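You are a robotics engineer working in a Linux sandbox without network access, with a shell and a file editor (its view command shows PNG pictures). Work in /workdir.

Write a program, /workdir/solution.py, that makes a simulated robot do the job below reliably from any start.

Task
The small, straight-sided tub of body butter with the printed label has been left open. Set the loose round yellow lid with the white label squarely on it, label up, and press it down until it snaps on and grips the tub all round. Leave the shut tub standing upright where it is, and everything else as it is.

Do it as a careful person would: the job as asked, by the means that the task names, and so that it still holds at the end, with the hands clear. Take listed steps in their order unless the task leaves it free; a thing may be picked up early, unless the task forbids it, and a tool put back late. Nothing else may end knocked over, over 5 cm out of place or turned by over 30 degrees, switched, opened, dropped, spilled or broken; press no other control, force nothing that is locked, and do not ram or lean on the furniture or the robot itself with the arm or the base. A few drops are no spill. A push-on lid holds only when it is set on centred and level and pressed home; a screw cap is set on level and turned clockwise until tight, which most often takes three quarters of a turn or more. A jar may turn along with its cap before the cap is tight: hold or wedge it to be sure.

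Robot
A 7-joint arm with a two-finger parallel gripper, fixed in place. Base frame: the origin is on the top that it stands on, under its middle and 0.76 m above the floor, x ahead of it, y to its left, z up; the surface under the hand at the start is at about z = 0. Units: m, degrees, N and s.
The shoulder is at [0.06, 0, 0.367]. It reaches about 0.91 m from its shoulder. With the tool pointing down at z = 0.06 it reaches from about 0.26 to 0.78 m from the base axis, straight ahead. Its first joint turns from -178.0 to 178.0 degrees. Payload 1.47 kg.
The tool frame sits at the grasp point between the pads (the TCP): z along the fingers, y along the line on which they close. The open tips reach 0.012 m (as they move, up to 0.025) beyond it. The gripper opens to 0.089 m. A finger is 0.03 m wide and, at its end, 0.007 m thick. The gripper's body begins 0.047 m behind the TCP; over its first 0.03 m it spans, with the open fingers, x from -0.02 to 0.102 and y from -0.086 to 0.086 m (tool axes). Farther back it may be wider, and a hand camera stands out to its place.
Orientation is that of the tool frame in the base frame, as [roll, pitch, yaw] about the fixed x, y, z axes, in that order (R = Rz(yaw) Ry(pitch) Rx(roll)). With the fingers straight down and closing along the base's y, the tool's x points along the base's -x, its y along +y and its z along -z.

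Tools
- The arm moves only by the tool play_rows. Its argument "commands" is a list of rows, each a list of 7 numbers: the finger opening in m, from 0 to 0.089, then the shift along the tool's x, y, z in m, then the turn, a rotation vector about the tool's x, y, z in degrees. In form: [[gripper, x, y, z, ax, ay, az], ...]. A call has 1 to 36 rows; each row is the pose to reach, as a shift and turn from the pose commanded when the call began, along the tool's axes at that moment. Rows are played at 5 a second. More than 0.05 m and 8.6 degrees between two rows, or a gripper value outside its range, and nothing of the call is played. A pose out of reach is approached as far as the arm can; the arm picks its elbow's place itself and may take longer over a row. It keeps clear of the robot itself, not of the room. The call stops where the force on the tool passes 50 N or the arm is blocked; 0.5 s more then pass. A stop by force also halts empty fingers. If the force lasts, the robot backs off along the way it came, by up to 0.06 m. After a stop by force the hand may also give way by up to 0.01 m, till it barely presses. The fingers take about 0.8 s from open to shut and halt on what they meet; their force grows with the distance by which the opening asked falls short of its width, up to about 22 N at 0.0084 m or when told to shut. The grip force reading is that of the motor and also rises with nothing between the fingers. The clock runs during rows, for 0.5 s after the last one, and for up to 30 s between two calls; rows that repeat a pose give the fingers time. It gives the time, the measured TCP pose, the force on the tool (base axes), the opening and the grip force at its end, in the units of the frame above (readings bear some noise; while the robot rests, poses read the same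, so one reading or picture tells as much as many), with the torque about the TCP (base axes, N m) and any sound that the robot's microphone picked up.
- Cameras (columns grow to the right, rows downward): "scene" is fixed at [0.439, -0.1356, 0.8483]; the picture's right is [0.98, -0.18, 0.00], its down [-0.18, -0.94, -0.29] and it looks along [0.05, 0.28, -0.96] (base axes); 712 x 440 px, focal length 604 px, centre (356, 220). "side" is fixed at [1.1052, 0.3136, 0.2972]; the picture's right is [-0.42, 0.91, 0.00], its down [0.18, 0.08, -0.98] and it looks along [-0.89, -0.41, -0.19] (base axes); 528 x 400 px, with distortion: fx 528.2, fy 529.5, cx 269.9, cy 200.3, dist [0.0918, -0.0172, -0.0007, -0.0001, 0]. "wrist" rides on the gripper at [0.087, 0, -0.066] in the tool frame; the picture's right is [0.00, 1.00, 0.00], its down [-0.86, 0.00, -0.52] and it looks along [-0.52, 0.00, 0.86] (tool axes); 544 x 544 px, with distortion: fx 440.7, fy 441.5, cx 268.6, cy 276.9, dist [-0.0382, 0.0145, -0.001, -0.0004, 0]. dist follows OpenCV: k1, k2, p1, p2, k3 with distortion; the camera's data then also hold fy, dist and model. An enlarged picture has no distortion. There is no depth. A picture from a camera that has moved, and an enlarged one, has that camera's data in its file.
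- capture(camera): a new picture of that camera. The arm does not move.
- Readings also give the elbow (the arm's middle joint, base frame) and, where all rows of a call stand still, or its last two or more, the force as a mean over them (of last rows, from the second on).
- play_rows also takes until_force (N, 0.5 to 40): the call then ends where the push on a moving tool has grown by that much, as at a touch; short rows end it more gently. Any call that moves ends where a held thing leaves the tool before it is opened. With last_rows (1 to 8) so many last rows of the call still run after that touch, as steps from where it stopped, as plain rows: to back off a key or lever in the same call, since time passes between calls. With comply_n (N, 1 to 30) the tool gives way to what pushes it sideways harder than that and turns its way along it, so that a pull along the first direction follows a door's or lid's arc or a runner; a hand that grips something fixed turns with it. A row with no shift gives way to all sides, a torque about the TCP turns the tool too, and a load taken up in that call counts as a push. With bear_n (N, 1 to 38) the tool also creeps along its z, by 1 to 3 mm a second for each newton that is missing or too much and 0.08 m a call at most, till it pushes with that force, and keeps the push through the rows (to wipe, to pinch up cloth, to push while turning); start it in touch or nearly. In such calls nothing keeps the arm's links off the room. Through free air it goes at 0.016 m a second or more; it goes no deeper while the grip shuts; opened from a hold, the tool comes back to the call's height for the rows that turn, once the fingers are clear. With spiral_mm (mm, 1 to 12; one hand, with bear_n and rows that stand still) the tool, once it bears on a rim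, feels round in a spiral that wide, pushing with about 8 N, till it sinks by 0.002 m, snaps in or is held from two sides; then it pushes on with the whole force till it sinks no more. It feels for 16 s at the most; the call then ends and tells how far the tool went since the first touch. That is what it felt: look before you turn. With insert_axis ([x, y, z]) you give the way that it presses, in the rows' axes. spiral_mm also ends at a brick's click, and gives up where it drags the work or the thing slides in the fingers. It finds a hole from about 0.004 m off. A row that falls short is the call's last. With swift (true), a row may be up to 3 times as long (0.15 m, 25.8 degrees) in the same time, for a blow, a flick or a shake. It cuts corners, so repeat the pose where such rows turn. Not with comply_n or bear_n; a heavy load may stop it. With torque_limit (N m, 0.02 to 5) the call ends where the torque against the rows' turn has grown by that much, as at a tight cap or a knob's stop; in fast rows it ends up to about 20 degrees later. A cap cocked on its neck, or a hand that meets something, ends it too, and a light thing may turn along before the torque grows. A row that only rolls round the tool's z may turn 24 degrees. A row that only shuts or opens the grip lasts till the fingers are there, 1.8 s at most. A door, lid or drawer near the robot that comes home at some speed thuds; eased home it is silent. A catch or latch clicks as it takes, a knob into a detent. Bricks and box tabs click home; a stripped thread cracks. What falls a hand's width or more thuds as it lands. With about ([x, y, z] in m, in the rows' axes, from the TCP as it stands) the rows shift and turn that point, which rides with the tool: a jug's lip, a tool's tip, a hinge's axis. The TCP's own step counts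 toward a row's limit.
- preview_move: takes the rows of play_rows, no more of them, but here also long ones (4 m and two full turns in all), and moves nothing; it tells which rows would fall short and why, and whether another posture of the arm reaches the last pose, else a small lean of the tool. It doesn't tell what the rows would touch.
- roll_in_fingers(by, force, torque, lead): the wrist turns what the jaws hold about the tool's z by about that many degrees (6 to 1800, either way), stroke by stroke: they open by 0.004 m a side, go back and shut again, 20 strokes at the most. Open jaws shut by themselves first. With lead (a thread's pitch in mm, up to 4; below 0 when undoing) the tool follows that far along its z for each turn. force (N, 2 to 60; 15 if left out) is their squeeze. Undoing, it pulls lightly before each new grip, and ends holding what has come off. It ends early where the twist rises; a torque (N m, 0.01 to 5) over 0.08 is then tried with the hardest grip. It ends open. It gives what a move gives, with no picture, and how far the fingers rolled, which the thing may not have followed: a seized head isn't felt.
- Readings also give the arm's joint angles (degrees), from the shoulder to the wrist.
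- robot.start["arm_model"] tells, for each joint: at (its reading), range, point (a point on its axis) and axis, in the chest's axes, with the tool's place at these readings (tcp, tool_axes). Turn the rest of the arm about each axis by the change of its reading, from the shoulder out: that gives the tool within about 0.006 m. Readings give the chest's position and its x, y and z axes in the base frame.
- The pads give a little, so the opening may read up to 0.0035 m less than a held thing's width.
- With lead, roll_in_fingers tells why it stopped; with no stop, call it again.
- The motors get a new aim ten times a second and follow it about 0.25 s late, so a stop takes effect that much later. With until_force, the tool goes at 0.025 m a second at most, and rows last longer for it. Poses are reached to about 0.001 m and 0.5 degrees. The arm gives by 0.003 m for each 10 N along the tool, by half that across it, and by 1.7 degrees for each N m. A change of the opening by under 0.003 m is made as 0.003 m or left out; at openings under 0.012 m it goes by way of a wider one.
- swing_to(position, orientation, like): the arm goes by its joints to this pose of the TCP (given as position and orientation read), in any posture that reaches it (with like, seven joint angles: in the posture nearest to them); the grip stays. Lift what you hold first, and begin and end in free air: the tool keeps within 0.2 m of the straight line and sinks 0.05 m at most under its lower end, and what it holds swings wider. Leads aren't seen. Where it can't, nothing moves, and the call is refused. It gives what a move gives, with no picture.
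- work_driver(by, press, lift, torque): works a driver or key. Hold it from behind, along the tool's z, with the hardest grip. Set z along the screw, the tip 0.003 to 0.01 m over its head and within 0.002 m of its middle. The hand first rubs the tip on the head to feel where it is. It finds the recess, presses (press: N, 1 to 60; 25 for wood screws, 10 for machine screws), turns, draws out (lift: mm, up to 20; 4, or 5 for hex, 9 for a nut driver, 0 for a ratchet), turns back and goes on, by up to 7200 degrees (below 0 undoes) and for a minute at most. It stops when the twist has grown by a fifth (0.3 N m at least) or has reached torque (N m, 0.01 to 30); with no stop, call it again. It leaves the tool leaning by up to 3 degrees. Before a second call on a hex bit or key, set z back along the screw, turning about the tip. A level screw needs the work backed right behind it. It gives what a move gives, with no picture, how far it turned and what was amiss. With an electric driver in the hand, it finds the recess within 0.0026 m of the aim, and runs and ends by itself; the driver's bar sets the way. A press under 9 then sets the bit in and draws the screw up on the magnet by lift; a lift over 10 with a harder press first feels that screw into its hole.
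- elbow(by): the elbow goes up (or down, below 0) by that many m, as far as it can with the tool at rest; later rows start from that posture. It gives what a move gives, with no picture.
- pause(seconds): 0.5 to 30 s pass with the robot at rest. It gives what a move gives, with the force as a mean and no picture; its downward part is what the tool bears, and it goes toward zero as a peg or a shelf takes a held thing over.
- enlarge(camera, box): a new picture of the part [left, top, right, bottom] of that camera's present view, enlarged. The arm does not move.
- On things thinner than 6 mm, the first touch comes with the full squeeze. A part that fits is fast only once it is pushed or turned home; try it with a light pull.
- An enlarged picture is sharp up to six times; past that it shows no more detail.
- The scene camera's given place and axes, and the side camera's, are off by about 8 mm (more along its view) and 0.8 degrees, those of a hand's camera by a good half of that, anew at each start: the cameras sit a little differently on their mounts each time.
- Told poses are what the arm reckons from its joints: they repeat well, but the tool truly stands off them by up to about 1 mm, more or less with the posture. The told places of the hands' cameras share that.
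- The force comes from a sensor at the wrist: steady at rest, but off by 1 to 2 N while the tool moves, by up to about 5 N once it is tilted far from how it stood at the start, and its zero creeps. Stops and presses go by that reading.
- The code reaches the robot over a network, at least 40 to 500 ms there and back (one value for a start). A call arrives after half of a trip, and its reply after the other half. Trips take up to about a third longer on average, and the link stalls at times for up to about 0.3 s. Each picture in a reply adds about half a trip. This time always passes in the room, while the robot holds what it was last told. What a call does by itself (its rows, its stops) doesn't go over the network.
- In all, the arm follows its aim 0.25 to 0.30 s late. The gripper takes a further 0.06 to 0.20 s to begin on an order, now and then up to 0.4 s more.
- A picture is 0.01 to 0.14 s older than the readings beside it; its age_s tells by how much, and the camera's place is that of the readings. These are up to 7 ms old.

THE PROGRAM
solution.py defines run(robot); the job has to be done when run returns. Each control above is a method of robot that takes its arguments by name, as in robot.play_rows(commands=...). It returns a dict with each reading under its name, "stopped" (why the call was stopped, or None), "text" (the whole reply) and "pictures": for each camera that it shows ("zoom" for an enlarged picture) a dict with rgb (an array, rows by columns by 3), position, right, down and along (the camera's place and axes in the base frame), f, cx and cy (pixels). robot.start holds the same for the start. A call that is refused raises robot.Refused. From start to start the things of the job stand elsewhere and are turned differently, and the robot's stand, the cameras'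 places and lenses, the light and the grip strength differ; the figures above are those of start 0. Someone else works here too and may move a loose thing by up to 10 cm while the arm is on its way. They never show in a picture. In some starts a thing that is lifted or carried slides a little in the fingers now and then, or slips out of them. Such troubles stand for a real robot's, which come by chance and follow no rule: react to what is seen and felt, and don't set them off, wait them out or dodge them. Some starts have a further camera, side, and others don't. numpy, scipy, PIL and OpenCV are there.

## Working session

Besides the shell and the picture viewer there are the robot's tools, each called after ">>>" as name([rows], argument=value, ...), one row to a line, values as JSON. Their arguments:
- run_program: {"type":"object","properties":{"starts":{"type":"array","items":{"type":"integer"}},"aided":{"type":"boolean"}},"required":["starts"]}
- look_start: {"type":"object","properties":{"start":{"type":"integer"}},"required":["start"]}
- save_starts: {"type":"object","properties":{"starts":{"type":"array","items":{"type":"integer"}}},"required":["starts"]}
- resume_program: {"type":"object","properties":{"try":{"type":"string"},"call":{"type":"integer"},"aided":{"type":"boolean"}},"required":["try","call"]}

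Start 0 reads:
time: 0.0
position: [0.4829, 0.1162, 0.2345]
orientation: [-180.0, 0.0, 179.9]
force: [0.0, 0.0, 0.0]
ft_torque: [0.0, 0.0, 0.0]
opening: 0.0887
grasp_force: 0.1
joint angles: [-69.0, 31.1, 89.5, 129.4, -38.2, 56.8, -136.2]
elbow: [0.1629, -0.1229, 0.618]
chest position: [0.0, 0.0, 0.3669]
chest axes: [[1.0, 0.0, 0.0], [0.0, 1.0, 0.0], [0.0, 0.0, 1.0]]
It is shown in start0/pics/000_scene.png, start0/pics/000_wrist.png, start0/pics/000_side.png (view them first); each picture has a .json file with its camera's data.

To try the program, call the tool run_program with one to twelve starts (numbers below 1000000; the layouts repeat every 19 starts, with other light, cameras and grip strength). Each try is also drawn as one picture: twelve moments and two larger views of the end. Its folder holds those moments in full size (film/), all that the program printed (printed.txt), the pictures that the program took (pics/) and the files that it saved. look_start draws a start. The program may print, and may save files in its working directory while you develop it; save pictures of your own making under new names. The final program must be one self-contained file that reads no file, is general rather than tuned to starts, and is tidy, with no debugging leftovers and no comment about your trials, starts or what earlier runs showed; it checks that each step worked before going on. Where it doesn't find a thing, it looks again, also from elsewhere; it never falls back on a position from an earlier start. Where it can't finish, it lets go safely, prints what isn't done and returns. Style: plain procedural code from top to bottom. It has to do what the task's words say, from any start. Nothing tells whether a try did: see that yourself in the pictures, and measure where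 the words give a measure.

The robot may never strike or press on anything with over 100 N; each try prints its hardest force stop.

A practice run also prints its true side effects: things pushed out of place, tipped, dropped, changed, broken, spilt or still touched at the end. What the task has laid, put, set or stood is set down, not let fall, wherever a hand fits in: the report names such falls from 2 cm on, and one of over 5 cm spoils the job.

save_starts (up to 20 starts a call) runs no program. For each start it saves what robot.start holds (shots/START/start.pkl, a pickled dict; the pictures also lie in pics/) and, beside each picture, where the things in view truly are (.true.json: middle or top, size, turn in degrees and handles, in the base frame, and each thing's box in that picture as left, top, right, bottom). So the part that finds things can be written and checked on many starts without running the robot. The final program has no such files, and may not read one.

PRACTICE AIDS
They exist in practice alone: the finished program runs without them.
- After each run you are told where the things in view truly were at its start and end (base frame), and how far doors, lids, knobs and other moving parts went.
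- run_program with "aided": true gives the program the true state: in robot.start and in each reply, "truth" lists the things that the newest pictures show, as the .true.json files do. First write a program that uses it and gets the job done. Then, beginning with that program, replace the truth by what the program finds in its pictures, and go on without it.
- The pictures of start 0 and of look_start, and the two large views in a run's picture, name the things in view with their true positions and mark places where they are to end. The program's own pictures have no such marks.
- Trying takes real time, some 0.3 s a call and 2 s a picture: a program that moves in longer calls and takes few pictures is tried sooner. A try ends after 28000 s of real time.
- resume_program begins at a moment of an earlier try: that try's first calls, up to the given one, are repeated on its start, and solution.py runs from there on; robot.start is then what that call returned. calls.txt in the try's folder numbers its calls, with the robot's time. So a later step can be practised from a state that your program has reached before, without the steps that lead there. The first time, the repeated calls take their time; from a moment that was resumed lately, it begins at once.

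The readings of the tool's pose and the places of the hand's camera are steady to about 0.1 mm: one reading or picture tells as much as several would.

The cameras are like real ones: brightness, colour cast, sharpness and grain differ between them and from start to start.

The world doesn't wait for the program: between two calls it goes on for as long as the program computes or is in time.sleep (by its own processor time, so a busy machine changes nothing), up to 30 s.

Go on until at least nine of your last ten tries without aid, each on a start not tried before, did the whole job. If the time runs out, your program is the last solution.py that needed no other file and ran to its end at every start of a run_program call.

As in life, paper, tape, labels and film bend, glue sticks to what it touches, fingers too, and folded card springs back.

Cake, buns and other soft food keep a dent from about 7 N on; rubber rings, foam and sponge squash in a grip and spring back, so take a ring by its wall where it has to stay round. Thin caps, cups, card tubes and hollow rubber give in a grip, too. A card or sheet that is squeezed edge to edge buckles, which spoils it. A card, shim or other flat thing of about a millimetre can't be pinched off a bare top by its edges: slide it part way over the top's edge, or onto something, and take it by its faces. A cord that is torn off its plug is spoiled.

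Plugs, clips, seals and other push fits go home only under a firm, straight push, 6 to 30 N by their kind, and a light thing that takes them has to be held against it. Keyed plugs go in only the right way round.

```bash
cd /workdir; ls -laR . | head -50; for f in start0/pics/*.json; do echo $f; cat $f; echo; done; nproc; python3 -c "import cv2, scipy, numpy; print(cv2.__version__, scipy.__version__, numpy.__version__)"
```

```text
.:
total 16
drwxr-xr-x  4 agent agent 4096 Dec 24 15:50 .
drwxr-xr-x 22 root  root  4096 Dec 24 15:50 ..
drwxr-xr-x  2 agent agent 4096 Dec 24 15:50 pics
drwxr-xr-x  3 agent agent 4096 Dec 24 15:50 start0

./pics:
total 8
drwxr-xr-x 2 agent agent 4096 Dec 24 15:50 .
drwxr-xr-x 4 agent agent 4096 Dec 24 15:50 ..

./start0:
total 12
drwxr-xr-x 3 agent agent 4096 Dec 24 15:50 .
drwxr-xr-x 4 agent agent 4096 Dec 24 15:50 ..
drwxr-xr-x 2 agent agent 4096 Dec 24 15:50 pics

./start0/pics:
total 1020
drwxr-xr-x 2 agent agent   4096 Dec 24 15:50 .
drwxr-xr-x 3 agent agent   4096 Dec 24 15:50 ..
-rw-r--r-- 1 agent agent    198 Jan  1  1970 000_scene.json
-rw-r--r-- 1 agent agent 350412 Jan  1  1970 000_scene.png
-rw-r--r-- 1 agent agent    278 Jan  1  1970 000_side.json
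-rw-r--r-- 1 agent agent 247846 Jan  1  1970 000_side.png
-rw-r--r-- 1 agent agent    276 Jan  1  1970 000_wrist.json
-rw-r--r-- 1 agent agent 418860 Jan  1  1970 000_wrist.png
start0/pics/000_scene.json
{"position": [0.439, -0.1356, 0.8483], "right": [0.9829, -0.1842, 0.0], "down": [-0.1763, -0.9408, -0.2896], "along": [0.0534, 0.2847, -0.9571], "f": 604.4, "cx": 356.0, "cy": 220.0, "age_s": 0.067}
start0/pics/000_side.json
{"position": [1.1052, 0.3136, 0.2972], "right": [-0.4183, 0.9083, 0.0], "down": [0.1767, 0.0814, -0.9809], "along": [-0.8909, -0.4103, -0.1946], "f": 528.2, "cx": 269.9, "cy": 200.3, "fy": 529.5, "dist": [0.0918, -0.0172, -0.0007, -0.0001, 0], "model": "radial", "age_s": 0.076}
start0/pics/000_wrist.json
{"position": [0.3965, 0.1162, 0.3011], "right": [0.0016, 1.0, -0.0005], "down": [0.8556, -0.0011, 0.5176], "along": [0.5176, -0.0012, -0.8556], "f": 440.7, "cx": 268.6, "cy": 276.9, "fy": 441.5, "dist": [-0.0382, 0.0145, -0.001, -0.0004, 0], "model": "radial", "age_s": 0.026}
2
4.12.0 1.16.1 2.3.5
```

View /workdir/start0/pics/000_scene.png

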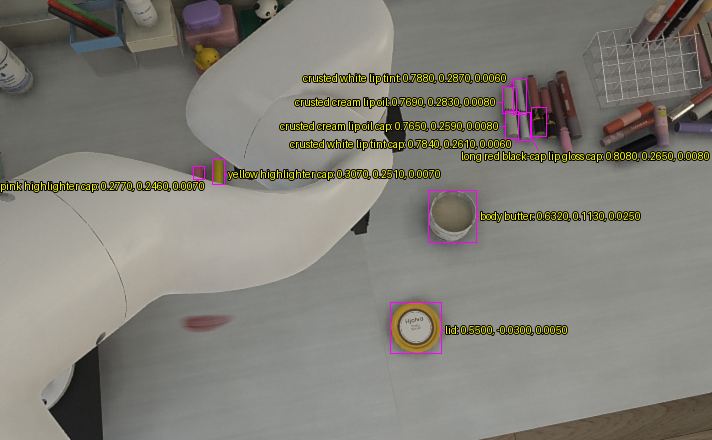

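View /workdir/start0/pics/000_wrist.png

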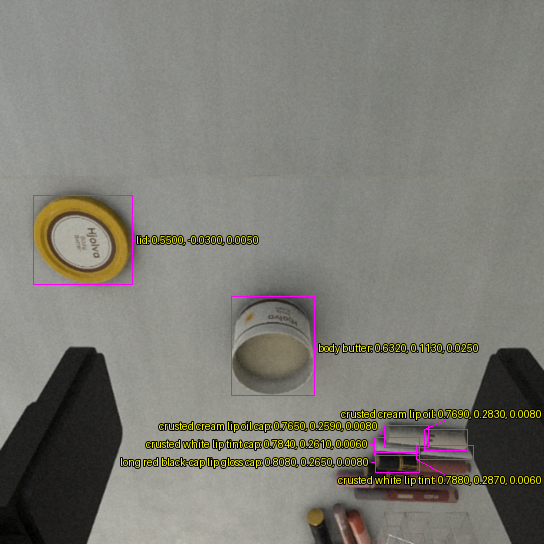

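View /workdir/start0/pics/000_side.png

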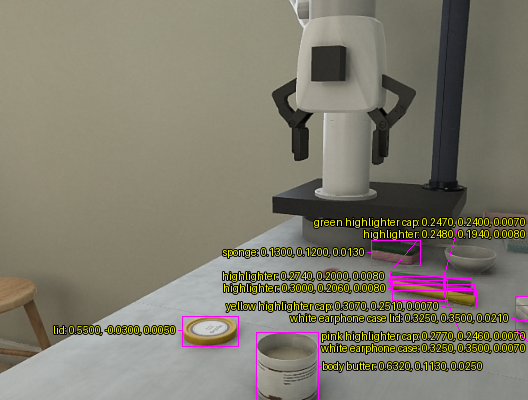

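>>> save_starts(starts=[0,1,2,3,4,5,6,7,8,9,10,11,12,13,14,15,16,17,18,19])

```text
shots/0: start.pkl, pics/000_scene.true.json, pics/000_wrist.true.json, pics/000_side.true.json
shots/1: start.pkl, pics/000_scene.true.json, pics/000_wrist.true.json, pics/000_side.true.json
shots/2: start.pkl, pics/000_scene.true.json, pics/000_wrist.true.json, pics/000_side.true.json
shots/3: start.pkl, pics/000_scene.true.json, pics/000_wrist.true.json, pics/000_side.true.json
shots/4: start.pkl, pics/000_scene.true.json, pics/000_wrist.true.json, pics/000_side.true.json
shots/5: start.pkl, pics/000_scene.true.json, pics/000_wrist.true.json, pics/000_side.true.json
shots/6: start.pkl, pics/000_scene.true.json, pics/000_wrist.true.json, pics/000_side.true.json
shots/7: start.pkl, pics/000_scene.true.json, pics/000_wrist.true.json, pics/000_side.true.json
shots/8: start.pkl, pics/000_scene.true.json, pics/000_wrist.true.json, pics/000_side.true.json
shots/9: start.pkl, pics/000_scene.true.json, pics/000_wrist.true.json, pics/000_side.true.json
shots/10: start.pkl, pics/000_scene.true.json, pics/000_wrist.true.json, pics/000_side.true.json
shots/11: start.pkl, pics/000_scene.true.json, pics/000_wrist.true.json, pics/000_side.true.json
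shots/12: start.pkl, pics/000_scene.true.json, pics/000_wrist.true.json, pics/000_side.true.json
shots/13: start.pkl, pics/000_scene.true.json, pics/000_wrist.true.json, pics/000_side.true.json
shots/14: start.pkl, pics/000_scene.true.json, pics/000_wrist.true.json, pics/000_side.true.json
shots/15: start.pkl, pics/000_scene.true.json, pics/000_wrist.true.json, pics/000_side.true.json
shots/16: start.pkl, pics/000_scene.true.json, pics/000_wrist.true.json, pics/000_side.true.json
shots/17: start.pkl, pics/000_scene.true.json, pics/000_wrist.true.json, pics/000_side.true.json
shots/18: start.pkl, pics/000_scene.true.json, pics/000_wrist.true.json, pics/000_side.true.json
shots/19: start.pkl, pics/000_scene.true.json, pics/000_wrist.true.json, pics/000_side.true.json
```

```bash
cd /workdir; ls shots/0 shots/0/pics; cat shots/0/pics/000_scene.true.json | head -80; python3 -c "
import pickle
s=pickle.load(open('shots/0/start.pkl','rb'))
for k,v in s.items():
    if k=='pictures':
        for c,p in v.items(): print(c,{a:(b if a!='rgb' else b.shape) for a,b in p.items()})
    else: print(k,repr(v))
"
```

```text
shots/0:
pics
start.pkl

shots/0/pics:
000_scene.json
000_scene.png
000_scene.true.json
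000_side.json
000_side.png
000_side.true.json
000_wrist.json
000_wrist.png
000_wrist.true.json
{"time_s": 0.0, "things": [{"name": "body butter", "centre": [0.632, 0.113, 0.025], "size": [0.064, 0.064, 0.049], "yaw": -90.0, "tilt": 0, "foot_top_z": [0.0, 0.049], "box": [428, 190, 476, 242]}, {"name": "lid", "centre": [0.55, -0.03, 0.005], "size": [0.072, 0.072, 0.01], "yaw": 0.0, "tilt": 0, "foot_top_z": [0.0, 0.01], "box": [390, 302, 441, 353]}, {"name": "highlighter", "centre": [0.3, 0.206, 0.008], "size": [0.015, 0.015, 0.113], "yaw": 172.0, "tilt": 90, "foot_top_z": [-0.003, 0.018]}, {"name": "highlighter", "centre": [0.274, 0.2, 0.008], "size": [0.015, 0.015, 0.113], "yaw": 177.0, "tilt": 90, "foot_top_z": [-0.003, 0.018]}, {"name": "yellow highlighter cap", "centre": [0.307, 0.251, 0.007], "size": [0.017, 0.015, 0.04], "yaw": 172.0, "tilt": 90, "foot_top_z": [-0.004, 0.018], "box": [212, 159, 224, 184]}, {"name": "highlighter", "centre": [0.248, 0.194, 0.008], "size": [0.015, 0.015, 0.113], "yaw": -178.0, "tilt": 90, "foot_top_z": [-0.003, 0.018]}, {"name": "pink highlighter cap", "centre": [0.277, 0.246, 0.007], "size": [0.017, 0.015, 0.04], "yaw": 177.0, "tilt": 90, "foot_top_z": [-0.004, 0.018], "box": [193, 166, 204, 179]}, {"name": "green highlighter cap", "centre": [0.247, 0.24, 0.007], "size": [0.017, 0.015, 0.04], "yaw": -178.0, "tilt": 90, "foot_top_z": [-0.004, 0.018]}, {"name": "white earphone case lid", "centre": [0.325, 0.35, 0.021], "handles": [[0.335, 0.329, 0.019]], "moves": "turns", "axis": [-0.91, -0.42, 0.0], "pivot": [0.315, 0.371, 0.013], "now": -0.0, "shut_open": [0.0, 115.0]}, {"name": "white earphone case", "centre": [0.325, 0.35, 0.007], "size": [0.058, 0.046, 0.013], "yaw": 25.0, "tilt": 0, "foot_top_z": [0.0, 0.013]}, {"name": "crusted cream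 lip oil cap", "centre": [0.765, 0.259, 0.008], "size": [0.016, 0.016, 0.064], "yaw": 171.0, "tilt": 90, "foot_top_z": [0.0, 0.016], "box": [505, 111, 518, 138]}, {"name": "crusted white lip tint cap", "centre": [0.784, 0.261, 0.006], "size": [0.013, 0.012, 0.084], "yaw": 172.0, "tilt": 90, "foot_top_z": [0.0, 0.012], "box": [518, 112, 530, 140]}, {"name": "crusted cream lip oil", "centre": [0.769, 0.283, 0.008], "size": [0.016, 0.016, 0.051], "yaw": 171.0, "tilt": 90, "foot_top_z": [0.0, 0.016], "box": [502, 87, 516, 113]}, {"name": "long red black-cap lip gloss cap", "centre": [0.808, 0.265, 0.008], "size": [0.016, 0.016, 0.083], "yaw": 173.0, "tilt": 90, "foot_top_z": [0.0, 0.016], "box": [531, 107, 546, 136]}, {"name": "sponge", "centre": [0.13, 0.12, 0.013], "corners": [[0.114, 0.161, 0.023], [0.101, 0.087, 0.01], [0.145, 0.079, 0.01], [0.158, 0.153, 0.023]], "top_z": 0.026}, {"name": "crusted white lip tint", "centre": [0.788, 0.287, 0.006], "size": [0.013, 0.012, 0.067], "yaw": 172.0, "tilt": 90, "foot_top_z": [0.0, 0.012], "box": [513, 79, 526, 114]}]}stopped None
text 'time: 0.0\nposition: [0.4829, 0.1162, 0.2345]\norientation: [-180.0, 0.0, 179.9]\nforce: [0.0, 0.0, 0.0]\nft_torque: [0.0, 0.0, 0.0]\nopening: 0.0887\ngrasp_force: 0.1\njoint angles: [-69.0, 31.1, 89.5, 129.4, -38.2, 56.8, -136.2]\nelbow: [0.1629, -0.1229, 0.618]\nchest position: [0.0, 0.0, 0.3669]\nchest axes: [[1.0, 0.0, 0.0], [0.0, 1.0, 0.0], [0.0, 0.0, 1.0]]'
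time 0.0
position [0.4829, 0.1162, 0.2345]
orientation [-180.0, 0.0, 179.9]
force [0.0, 0.0, 0.0]
ft_torque [0.0, 0.0, 0.0]
opening 0.0887
grasp_force 0.1
joint angles [-69.0, 31.1, 89.5, 129.4, -38.2, 56.8, -136.2]
elbow [0.1629, -0.1229, 0.618]
chest position [0.0, 0.0, 0.3669]
chest axes [[1.0, 0.0, 0.0], [0.0, 1.0, 0.0], [0.0, 0.0, 1.0]]
scene {'position': array([ 0.439 , -0.1356,  0.8483]), 'right': array([ 0.9829, -0.1842,  0.    ]), 'down': array([-0.1763, -0.9408, -0.2896]), 'along': array([ 0.0534,  0.2847, -0.9571]), 'f': 604.4, 'cx': 356.0, 'cy': 220.0, 'age_s': 0.067, 'rgb': (440, 712, 3)}
wrist {'position': array([0.3965, 0.1162, 0.3011]), 'right': array([ 1.6e-03,  1.0e+00, -5.0e-04]), 'down': array([ 0.8556, -0.0011,  0.5176]), 'along': array([ 0.5176, -0.0012, -0.8556]), 'f': 440.7, 'cx': 268.6, 'cy': 276.9, 'fy': 441.5, 'dist': array([-0.0382,  0.0145, -0.001 , -0.0004,  0.    ]), 'model': 'radial', 'age_s': 0.026, 'rgb': (544, 544, 3)}
side {'position': array([1.1052, 0.3136, 0.2972]), 'right': array([-0.4183,  0.9083,  0.    ]), 'down': array([ 0.1767,  0.0814, -0.9809]), 'along': array([-0.8909, -0.4103, -0.1946]), 'f': 528.2, 'cx': 269.9, 'cy': 200.3, 'fy': 529.5, 'dist': array([ 0.0918, -0.0172, -0.0007, -0.0001,  0.    ]), 'model': 'radial', 'age_s': 0.076, 'rgb': (400, 528, 3)}
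arm_model {'at': [-68.99, 31.15, 89.53, 129.44, -38.17, 56.83, -136.19], 'range': [[-175.0, 175.0], [-116.0, 118.0], [-175.0, 175.0], [-3.0, 181.0], [-175.0, 175.0], [-95.0, 178.0], [-175.0, 175.0]], 'point': [[0.06, 0.0, 0.0], [0.06, 0.0, 0.0], [0.1143, -0.1415, 0.2508], [0.1635, -0.123, 0.2506], [0.4279, 0.0636, 0.1143], [0.4279, 0.0636, 0.1143], [0.4828, 0.1161, 0.0173]], 'axis': [[0.0, 0.0, 1.0], [0.9335, 0.3585, 0.0], [0.1854, -0.4829, 0.8558], [-0.2992, 0.8019, 0.5172], [0.6051, 0.5786, -0.5469], [-0.6912, 0.7227, -0.0002], [0.0003, 0.0, -1.0]], 'slides': [False, False, False, False, False, False, False], 'tcp': [0.4829, 0.1161, -0.1325], 'tool_axes': [[-1.0, 0.0016, -0.0003], [0.0016, 1.0, 0.0], [0.0003, 0.0, -1.0]]}
```

```bash
cd /workdir; cat > mont.py <<'E'
import pickle,sys,cv2,numpy as np,json
def load(i): return pickle.load(open(f'shots/{i}/start.pkl','rb'))
if __name__=='__main__':
  for cam,cols in (('scene',3),('wrist',4)):
    for part,ids in enumerate((range(0,9),range(9,20))):
        ims=[]
        for i in ids:
            s=load(i); im=s['pictures'][cam]['rgb'].copy()
            im=cv2.resize(im,(640,400) if cam=='scene' else (480,480))
            cv2.putText(im,str(i),(5,25),0,0.9,(255,0,0),2); ims.append(im)
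        while len(ims)%cols: ims.append(ims[0]*0)
        M=np.vstack([np.hstack(ims[k:k+cols]) for k in range(0,len(ims),cols)])
        cv2.imwrite(f'pics/m_{cam}{part}.png',M[...,::-1])
E
python3 mont.py
```

```text
(no output)
```

View /workdir/pics/m_scene0.png

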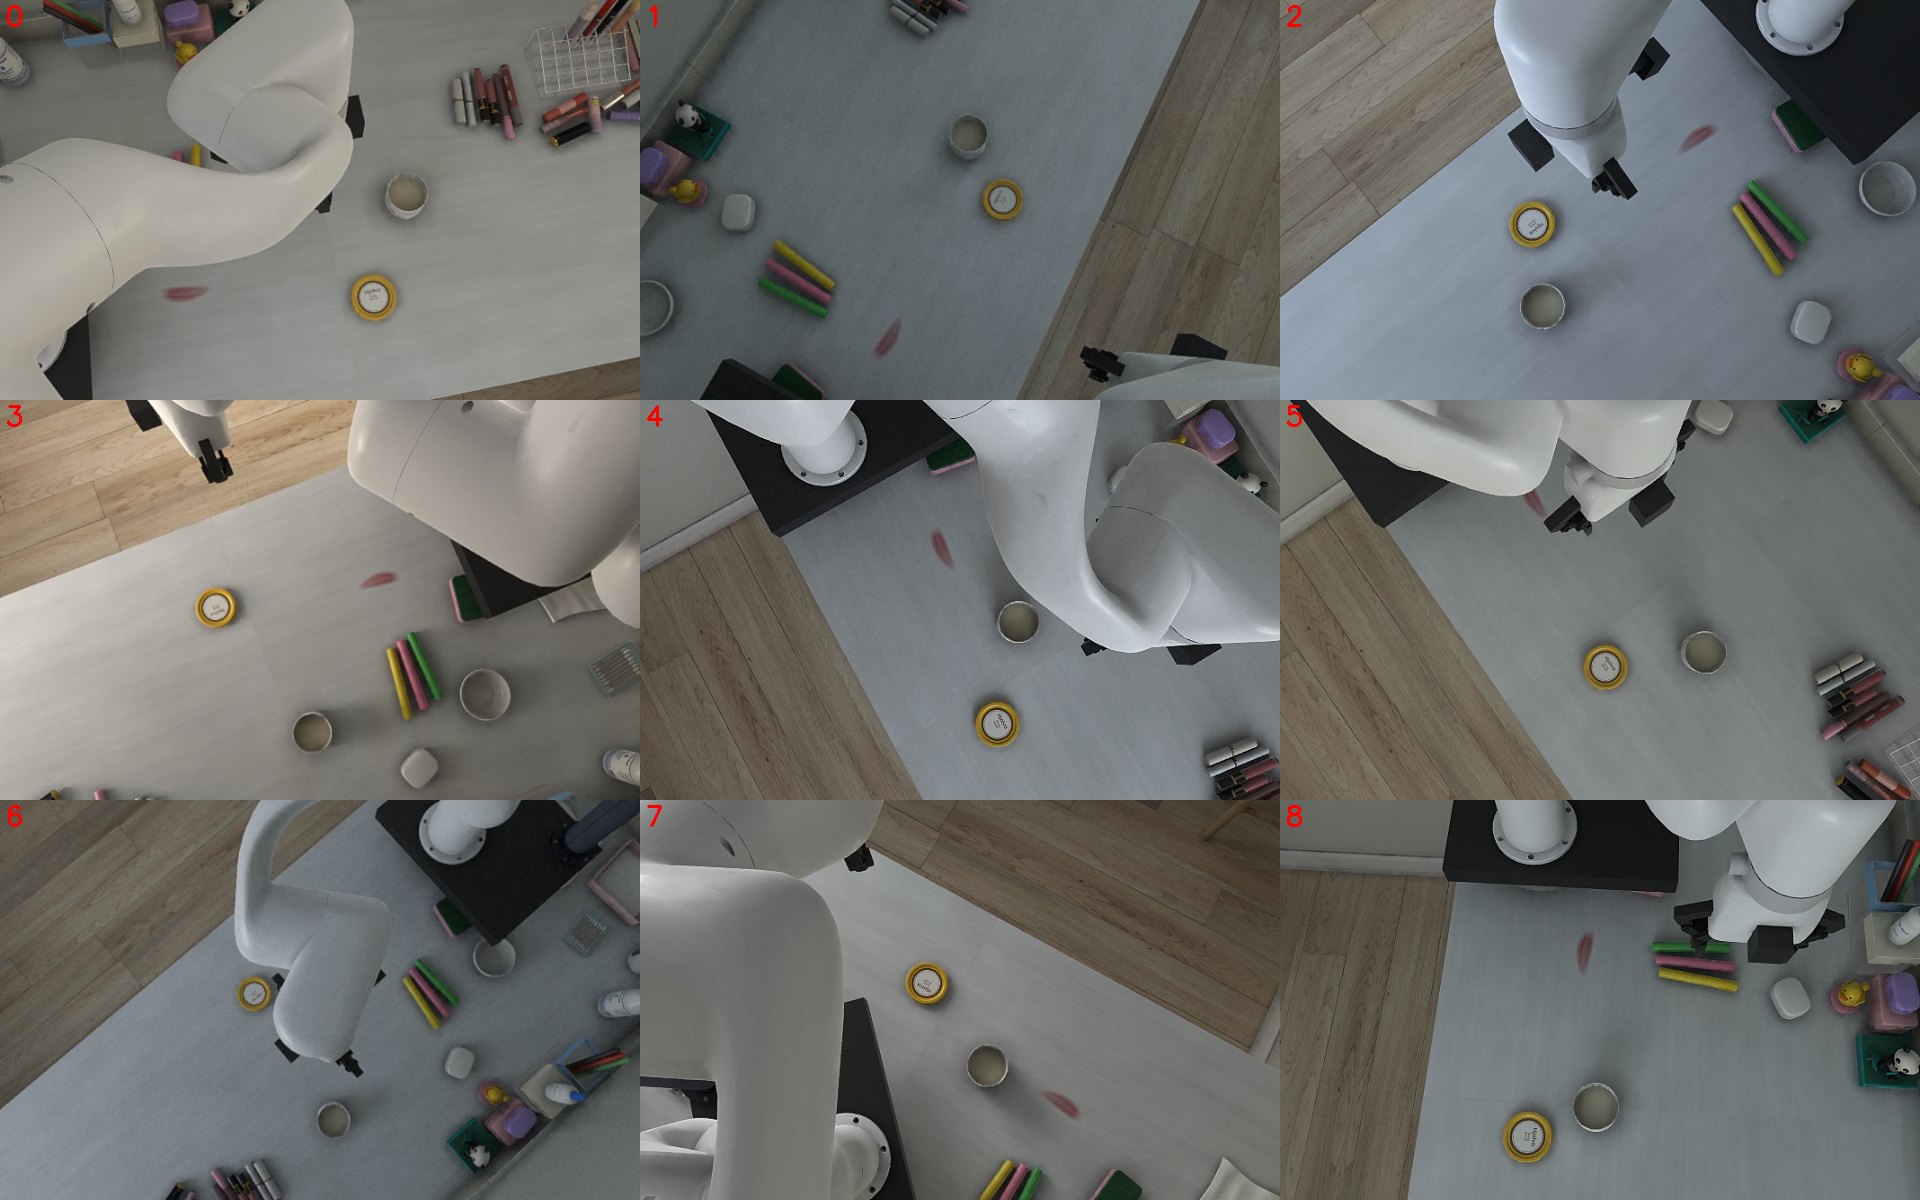

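View /workdir/pics/m_scene1.png

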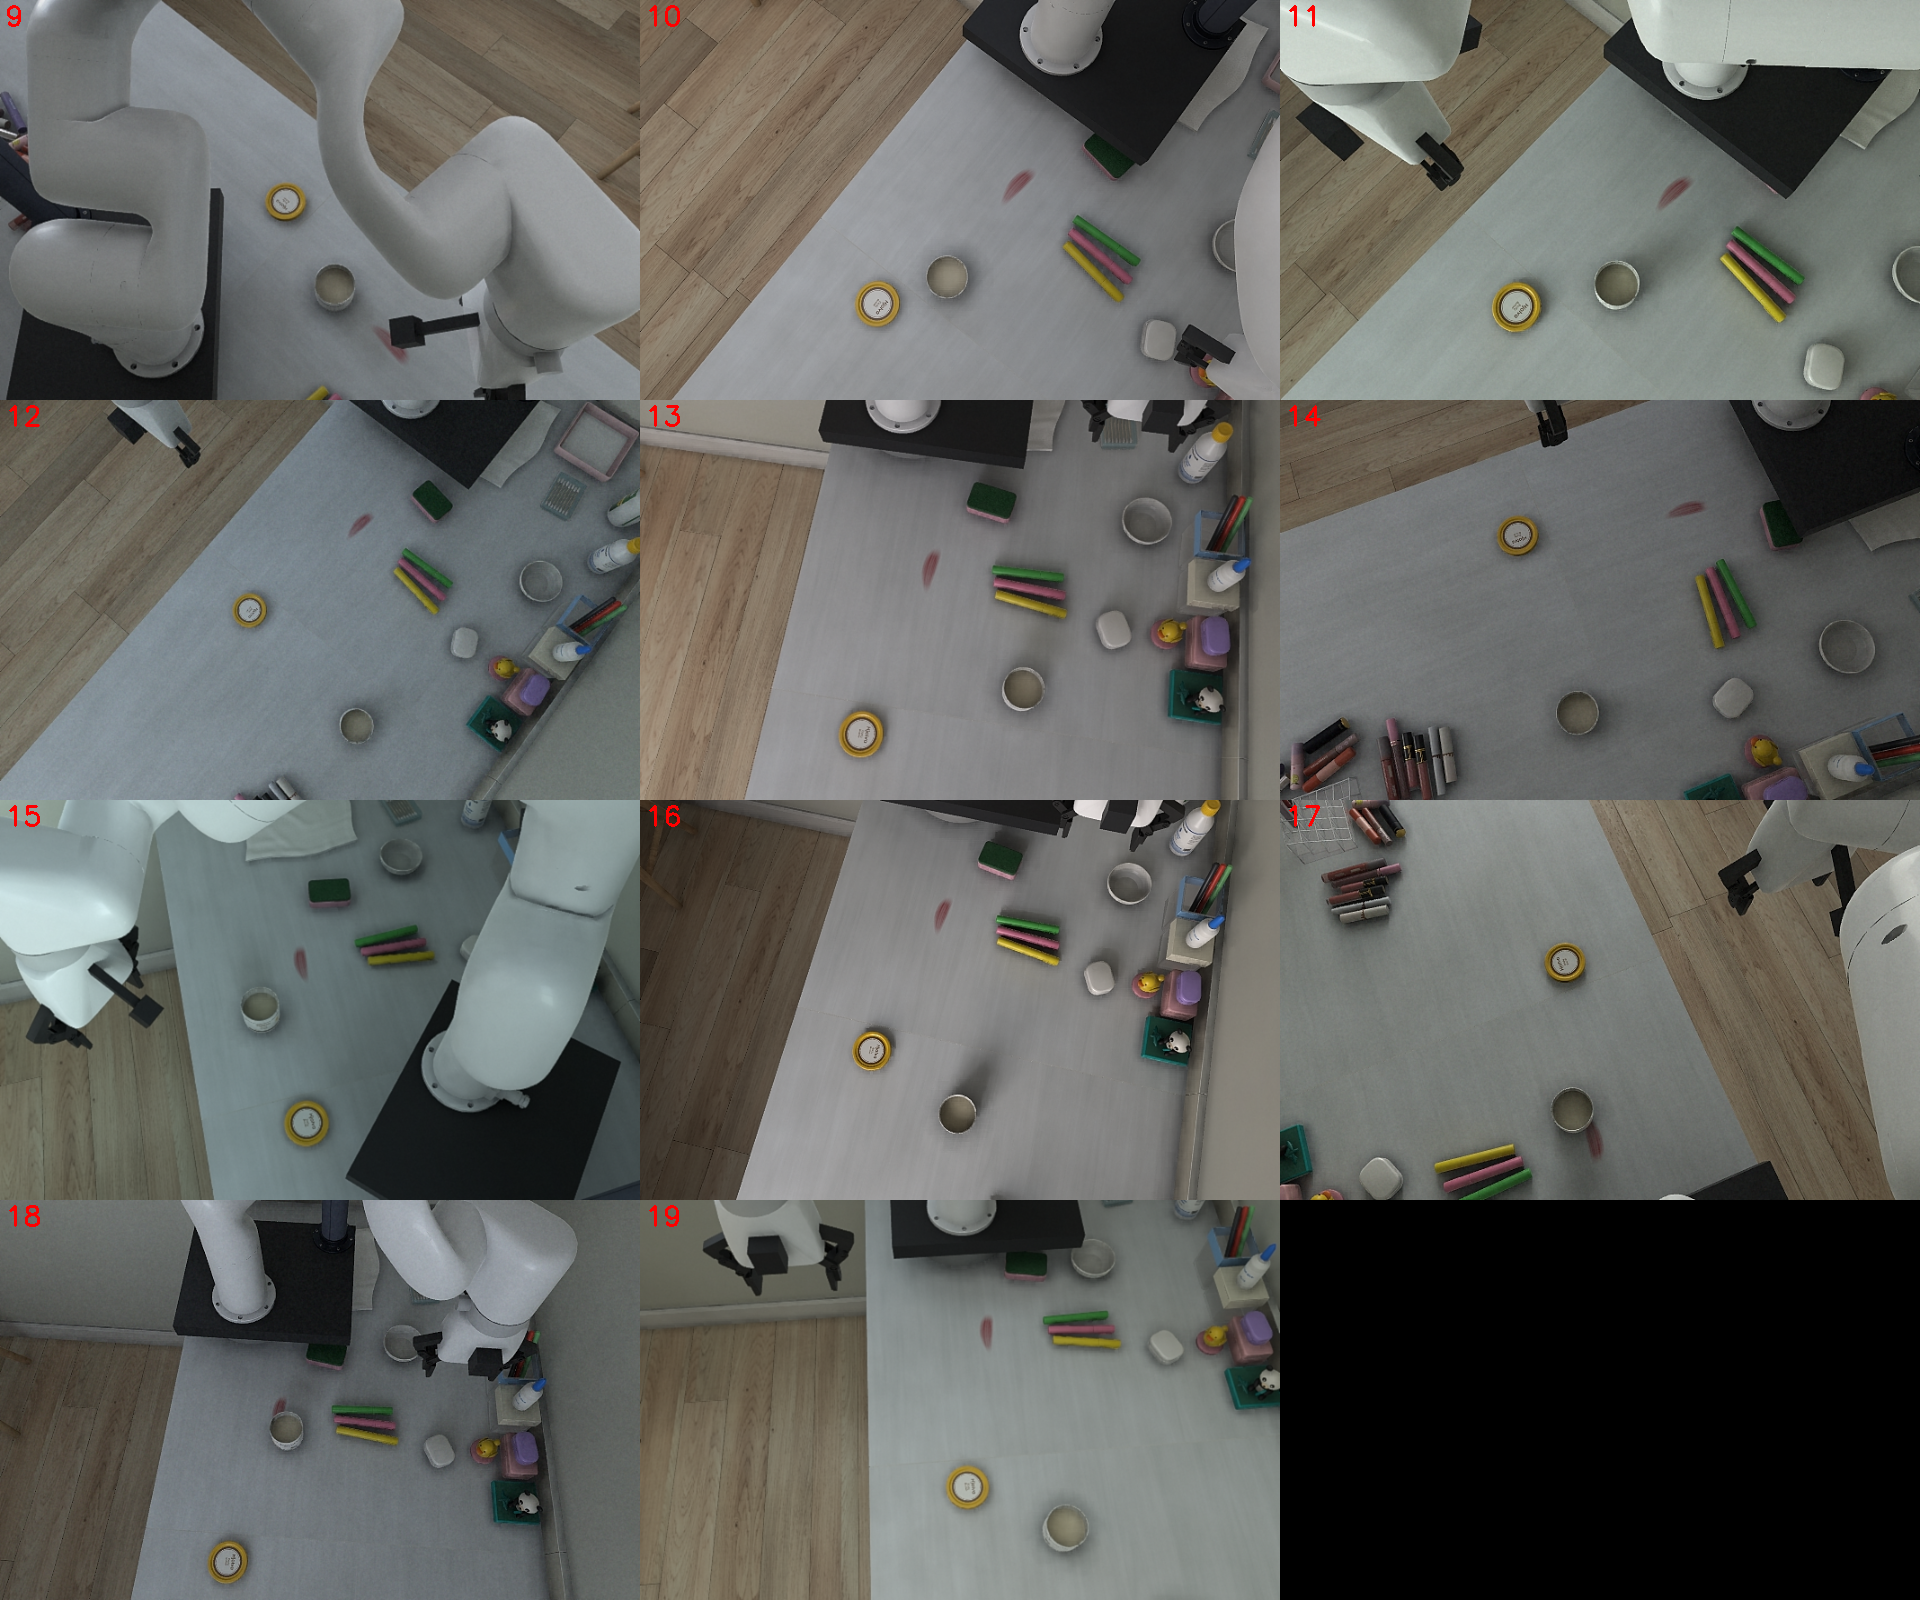

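```bash
cd /workdir; cat > tr.py <<'E'
import pickle,json,sys,glob
from mont import load
for i in map(int,sys.argv[1:]):
    s=load(i)
    T={}
    for f in glob.glob(f'shots/{i}/pics/*.true.json'):
        cam=f.split('_')[-1].split('.')[0]
        for t in json.load(open(f))['things']:
            T.setdefault(t['name'],dict(t,cams=[]))
            if 'box' in t: T[t['name']]['cams'].append(cam)
    print(i,s['position'],s['orientation'],list(s['pictures']), s['pictures']['scene']['position'])
    for n in ('body butter','lid'):
        t=T.get(n)
        print('    ',n,t and (t['centre'],t['size'],t['tilt'],t['foot_top_z'],t['cams']))
    print('       ',[n for n in T if n not in('body butter','lid')])
E
python3 tr.py $(seq 0 19)
```

```text
0 [0.4829, 0.1162, 0.2345] [-180.0, 0.0, 179.9] ['scene', 'wrist', 'side'] [ 0.439  -0.1356  0.8483]
     body butter ([0.632, 0.113, 0.025], [0.064, 0.064, 0.049], 0, [0.0, 0.049], ['wrist', 'side', 'scene'])
     lid ([0.55, -0.03, 0.005], [0.072, 0.072, 0.01], 0, [0.0, 0.01], ['wrist', 'side', 'scene'])
        ['highlighter', 'yellow highlighter cap', 'pink highlighter cap', 'green highlighter cap', 'white earphone case lid', 'white earphone case', 'crusted cream lip oil cap', 'crusted white lip tint cap', 'crusted cream lip oil', 'long red black-cap lip gloss cap', 'sponge', 'crusted white lip tint']
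1 [0.3625, -0.2569, 0.2989] [180.0, 0.1, 180.0] ['scene', 'wrist', 'side'] [ 0.3298 -0.0532  0.8994]
     body butter ([0.613, 0.069, 0.025], [0.064, 0.064, 0.049], 0, [0.0, 0.049], ['wrist', 'side', 'scene'])
     lid ([0.55, -0.03, 0.005], [0.072, 0.072, 0.01], 0, [0.0, 0.01], ['wrist', 'side', 'scene'])
        []
2 [0.462, -0.0188, 0.2808] [-179.9, 0.0, 179.9] ['scene', 'wrist', 'side'] [0.5449 0.1126 0.8544]
     body butter ([0.612, 0.077, 0.025], [0.064, 0.064, 0.049], 0, [0.0, 0.049], ['wrist', 'side', 'scene'])
     lid ([0.55, -0.03, 0.005], [0.072, 0.072, 0.01], 0, [0.0, 0.01], ['wrist', 'side', 'scene'])
        ['highlighter', 'yellow highlighter cap', 'pink highlighter cap', 'green highlighter cap', 'sponge']
3 [0.4493, -0.1116, 0.3243] [-180.0, 0.1, -180.0] ['scene', 'wrist', 'side'] [0.4399 0.2063 0.8982]
     body butter ([0.469, 0.278, 0.025], [0.064, 0.064, 0.049], 0, [0.0, 0.049], ['side', 'scene'])
     lid ([0.55, 0.02, 0.005], [0.072, 0.072, 0.01], 0, [0.0, 0.01], ['wrist', 'side', 'scene'])
        []
4 [0.486, 0.2208, 0.2476] [-180.0, 0.0, -180.0] ['scene', 'wrist', 'side'] [0.4294 0.0227 0.8491]
     body butter ([0.428, 0.126, 0.025], [0.064, 0.064, 0.049], 0, [0.0, 0.049], ['wrist', 'side', 'scene'])
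     lid ([0.55, 0.02, 0.005], [0.072, 0.072, 0.01], 0, [0.0, 0.01], ['wrist', 'side', 'scene'])
        ['highlighter', 'yellow highlighter cap', 'pink highlighter cap', 'white earphone case lid', 'white earphone case', 'green highlighter cap', 'crusted cream lip oil cap', 'crusted white lip tint cap', 'crusted cream lip oil', 'yellow duck figure', 'panda figure', 'crusted white lip tint']
5 [0.3483, 0.1393, 0.2956] [-179.9, 0.0, 179.7] ['scene', 'wrist', 'side'] [0.4759 0.0346 0.8714]
     body butter ([0.569, 0.156, 0.025], [0.064, 0.064, 0.049], 0, [0.0, 0.049], ['wrist', 'side', 'scene'])
     lid ([0.5, 0.02, 0.005], [0.072, 0.072, 0.01], 0, [0.0, 0.01], ['wrist', 'side', 'scene'])
        ['highlighter', 'yellow highlighter cap', 'pink highlighter cap', 'green highlighter cap', 'white earphone case lid', 'sponge', 'white earphone case', 'small white dish']
6 [0.5017, 0.1157, 0.2696] [180.0, 0.0, -180.0] ['scene', 'wrist', 'side'] [0.5083 0.1435 0.9183]
     body butter ([0.59, 0.264, 0.025], [0.064, 0.064, 0.049], 0, [0.0, 0.049], ['wrist', 'side', 'scene'])
     lid ([0.55, -0.03, 0.005], [0.072, 0.072, 0.01], 0, [0.0, 0.01], ['wrist', 'side', 'scene'])
        ['highlighter', 'yellow highlighter cap', 'pink highlighter cap', 'white earphone case lid', 'green highlighter cap', 'crusted cream lip oil cap', 'white earphone case', 'crusted white lip tint cap', 'crusted cream lip oil', 'long red black-cap lip gloss cap', 'crusted white lip tint', 'short pink black-cap lip gloss cap']
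7 [0.1922, 0.3887, 0.2683] [180.0, 0.0, -180.0] ['scene', 'wrist', 'side'] [0.2407 0.0241 0.8785]
     body butter ([0.291, 0.074, 0.025], [0.064, 0.064, 0.049], 0, [0.0, 0.049], ['side', 'scene'])
     lid ([0.233, 0.233, 0.005], [0.072, 0.072, 0.01], 0, [0.0, 0.01], ['wrist', 'side', 'scene'])
        ['black lipstick']
8 [0.2901, 0.2738, 0.2334] [180.0, 0.2, 179.9] ['scene', 'wrist', 'side'] [0.5449 0.135  0.8102]
     body butter ([0.457, 0.115, 0.025], [0.064, 0.064, 0.049], 0, [0.0, 0.049], ['wrist', 'side', 'scene'])
     lid None
        ['yellow highlighter cap', 'highlighter', 'pink highlighter cap', 'green highlighter cap', 'white earphone case lid', 'white earphone case', 'glue bottle cap', 'yellow duck figure', 'glue bottle', 'sponge', 'cream pot lid', 'lilac pill case lid', 'small white dish']
9 [0.4579, -0.0678, 0.2662] [179.9, 0.0, -179.9] ['scene', 'wrist', 'side'] [ 0.2824 -0.1771  0.8557]
     body butter ([0.31, 0.071, 0.025], [0.064, 0.064, 0.049], 0, [0.0, 0.049], ['side', 'scene'])
     lid None
        ['sponge', 'highlighter', 'green highlighter cap', 'pink highlighter cap', 'yellow highlighter cap', 'face cloth', 'small white dish', 'white earphone case lid', 'white earphone case']
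10 [0.3655, 0.3759, 0.3222] [-180.0, 0.0, -180.0] ['scene', 'wrist', 'side'] [0.479  0.1043 0.8782]
     body butter ([0.451, 0.083, 0.025], [0.064, 0.064, 0.049], 0, [0.0, 0.049], ['wrist', 'side', 'scene'])
     lid None
        ['glue bottle cap', 'glue bottle', 'white earphone case lid', 'lilac pill case lid', 'cream pot lid', 'white earphone case', 'yellow duck figure', 'lilac pill case', 'yellow highlighter cap', 'pink keepsake box lid', 'pink highlighter cap', 'green highlighter cap', 'highlighter', 'panda figure', 'cream-collared pot']
11 [0.4506, -0.1063, 0.314] [-180.0, 0.0, -179.9] ['scene', 'wrist', 'side'] [0.4964 0.1757 0.8081]
     body butter ([0.384, 0.111, 0.025], [0.064, 0.064, 0.049], 0, [0.0, 0.049], ['wrist', 'side', 'scene'])
     lid ([0.5, 0.02, 0.005], [0.072, 0.072, 0.01], 0, [0.0, 0.01], ['wrist', 'side', 'scene'])
        []
12 [0.4784, -0.2086, 0.2565] [179.9, 0.2, 180.0] ['scene', 'wrist', 'side'] [0.6163 0.2257 0.963 ]
     body butter ([0.638, 0.329, 0.025], [0.064, 0.064, 0.049], 0, [0.0, 0.049], ['side', 'scene'])
     lid ([0.6, 0.02, 0.005], [0.072, 0.072, 0.01], 0, [0.0, 0.01], ['wrist', 'side', 'scene'])
        []
13 [0.1945, 0.3402, 0.2917] [-180.0, 0.0, -180.0] ['scene', 'wrist', 'side'] [0.6077 0.1913 0.8993]
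     body butter ([0.496, 0.262, 0.025], [0.064, 0.064, 0.049], 0, [0.0, 0.049], ['wrist', 'side', 'scene'])
     lid ([0.06, 0.52, 0.128], [0.028, 0.028, 0.018], 0, [0.119, 0.137], ['side', 'scene'])
        ['glue bottle cap', 'black felt pen cap', 'red felt pen cap', 'green felt pen cap', 'glue bottle', 'small white dish', 'green highlighter cap', 'cream pot lid', 'felt pen', 'pink highlighter cap', 'blue-collared pen pot', 'highlighter']
14 [0.4629, 0.0031, 0.3102] [180.0, 0.0, -179.9] ['scene', 'wrist', 'side'] [0.5335 0.3911 0.8811]
     body butter ([0.557, 0.335, 0.025], [0.064, 0.064, 0.049], 0, [0.0, 0.049], ['side', 'scene'])
     lid ([0.55, 0.02, 0.005], [0.072, 0.072, 0.01], 0, [0.0, 0.01], ['wrist', 'side', 'scene'])
        ['highlighter']
15 [0.4861, 0.2213, 0.2474] [-180.0, 0.0, 180.0] ['scene', 'wrist', 'side'] [0.0992 0.3685 0.8565]
     body butter ([0.396, 0.042, 0.025], [0.064, 0.064, 0.049], 0, [0.0, 0.049], ['wrist', 'side', 'scene'])
     lid ([0.233, 0.163, 0.005], [0.072, 0.072, 0.01], 0, [0.0, 0.01], ['side', 'scene'])
        []
16 [0.2626, 0.2606, 0.2861] [-179.7, 0.0, -179.8] ['scene', 'wrist', 'side'] [0.6888 0.1669 0.8928]
     body butter ([0.674, 0.148, 0.025], [0.064, 0.064, 0.049], 0, [0.0, 0.049], ['wrist', 'side', 'scene'])
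     lid None
        ['glue bottle cap', 'green highlighter cap', 'pink highlighter cap', 'glue bottle', 'highlighter', 'yellow highlighter cap', 'black felt pen cap', 'white earphone case lid', 'red felt pen cap', 'small white dish', 'cream pot lid', 'green felt pen cap', 'white earphone case']
17 [0.4142, -0.2069, 0.3351] [-180.0, 0.0, -180.0] ['scene', 'wrist', 'side'] [0.1949 0.0916 0.883 ]
     body butter ([0.309, 0.096, 0.025], [0.064, 0.064, 0.049], 0, [0.0, 0.049], ['side', 'scene'])
     lid ([0.55, 0.02, 0.005], [0.072, 0.072, 0.01], 0, [0.0, 0.01], ['wrist', 'side', 'scene'])
        []
18 [0.2606, 0.3808, 0.237] [180.0, 0.0, -179.9] ['scene', 'wrist', 'side'] [0.5941 0.1867 0.8785]
     body butter ([0.309, 0.104, 0.025], [0.064, 0.064, 0.049], 0, [0.0, 0.049], ['side', 'scene'])
     lid None
        ['glue bottle cap', 'glue bottle', 'cream pot lid', 'white earphone case lid', 'white earphone case', 'pink highlighter cap', 'green highlighter cap', 'red felt pen cap', 'yellow highlighter cap', 'yellow duck figure', 'lilac pill case lid', 'green felt pen cap', 'cream-collared pot', 'felt pen', 'lilac pill case']
19 [0.3425, -0.2392, 0.2988] [-179.9, 0.0, -180.0] ['scene', 'wrist', 'side'] [ 0.7761 -0.071   0.8599]
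     body butter ([0.632, 0.113, 0.025], [0.064, 0.064, 0.049], 0, [0.0, 0.049], ['wrist', 'side', 'scene'])
     lid ([0.55, -0.03, 0.005], [0.072, 0.072, 0.01], 0, [0.0, 0.01], ['wrist', 'side', 'scene'])
        []
```

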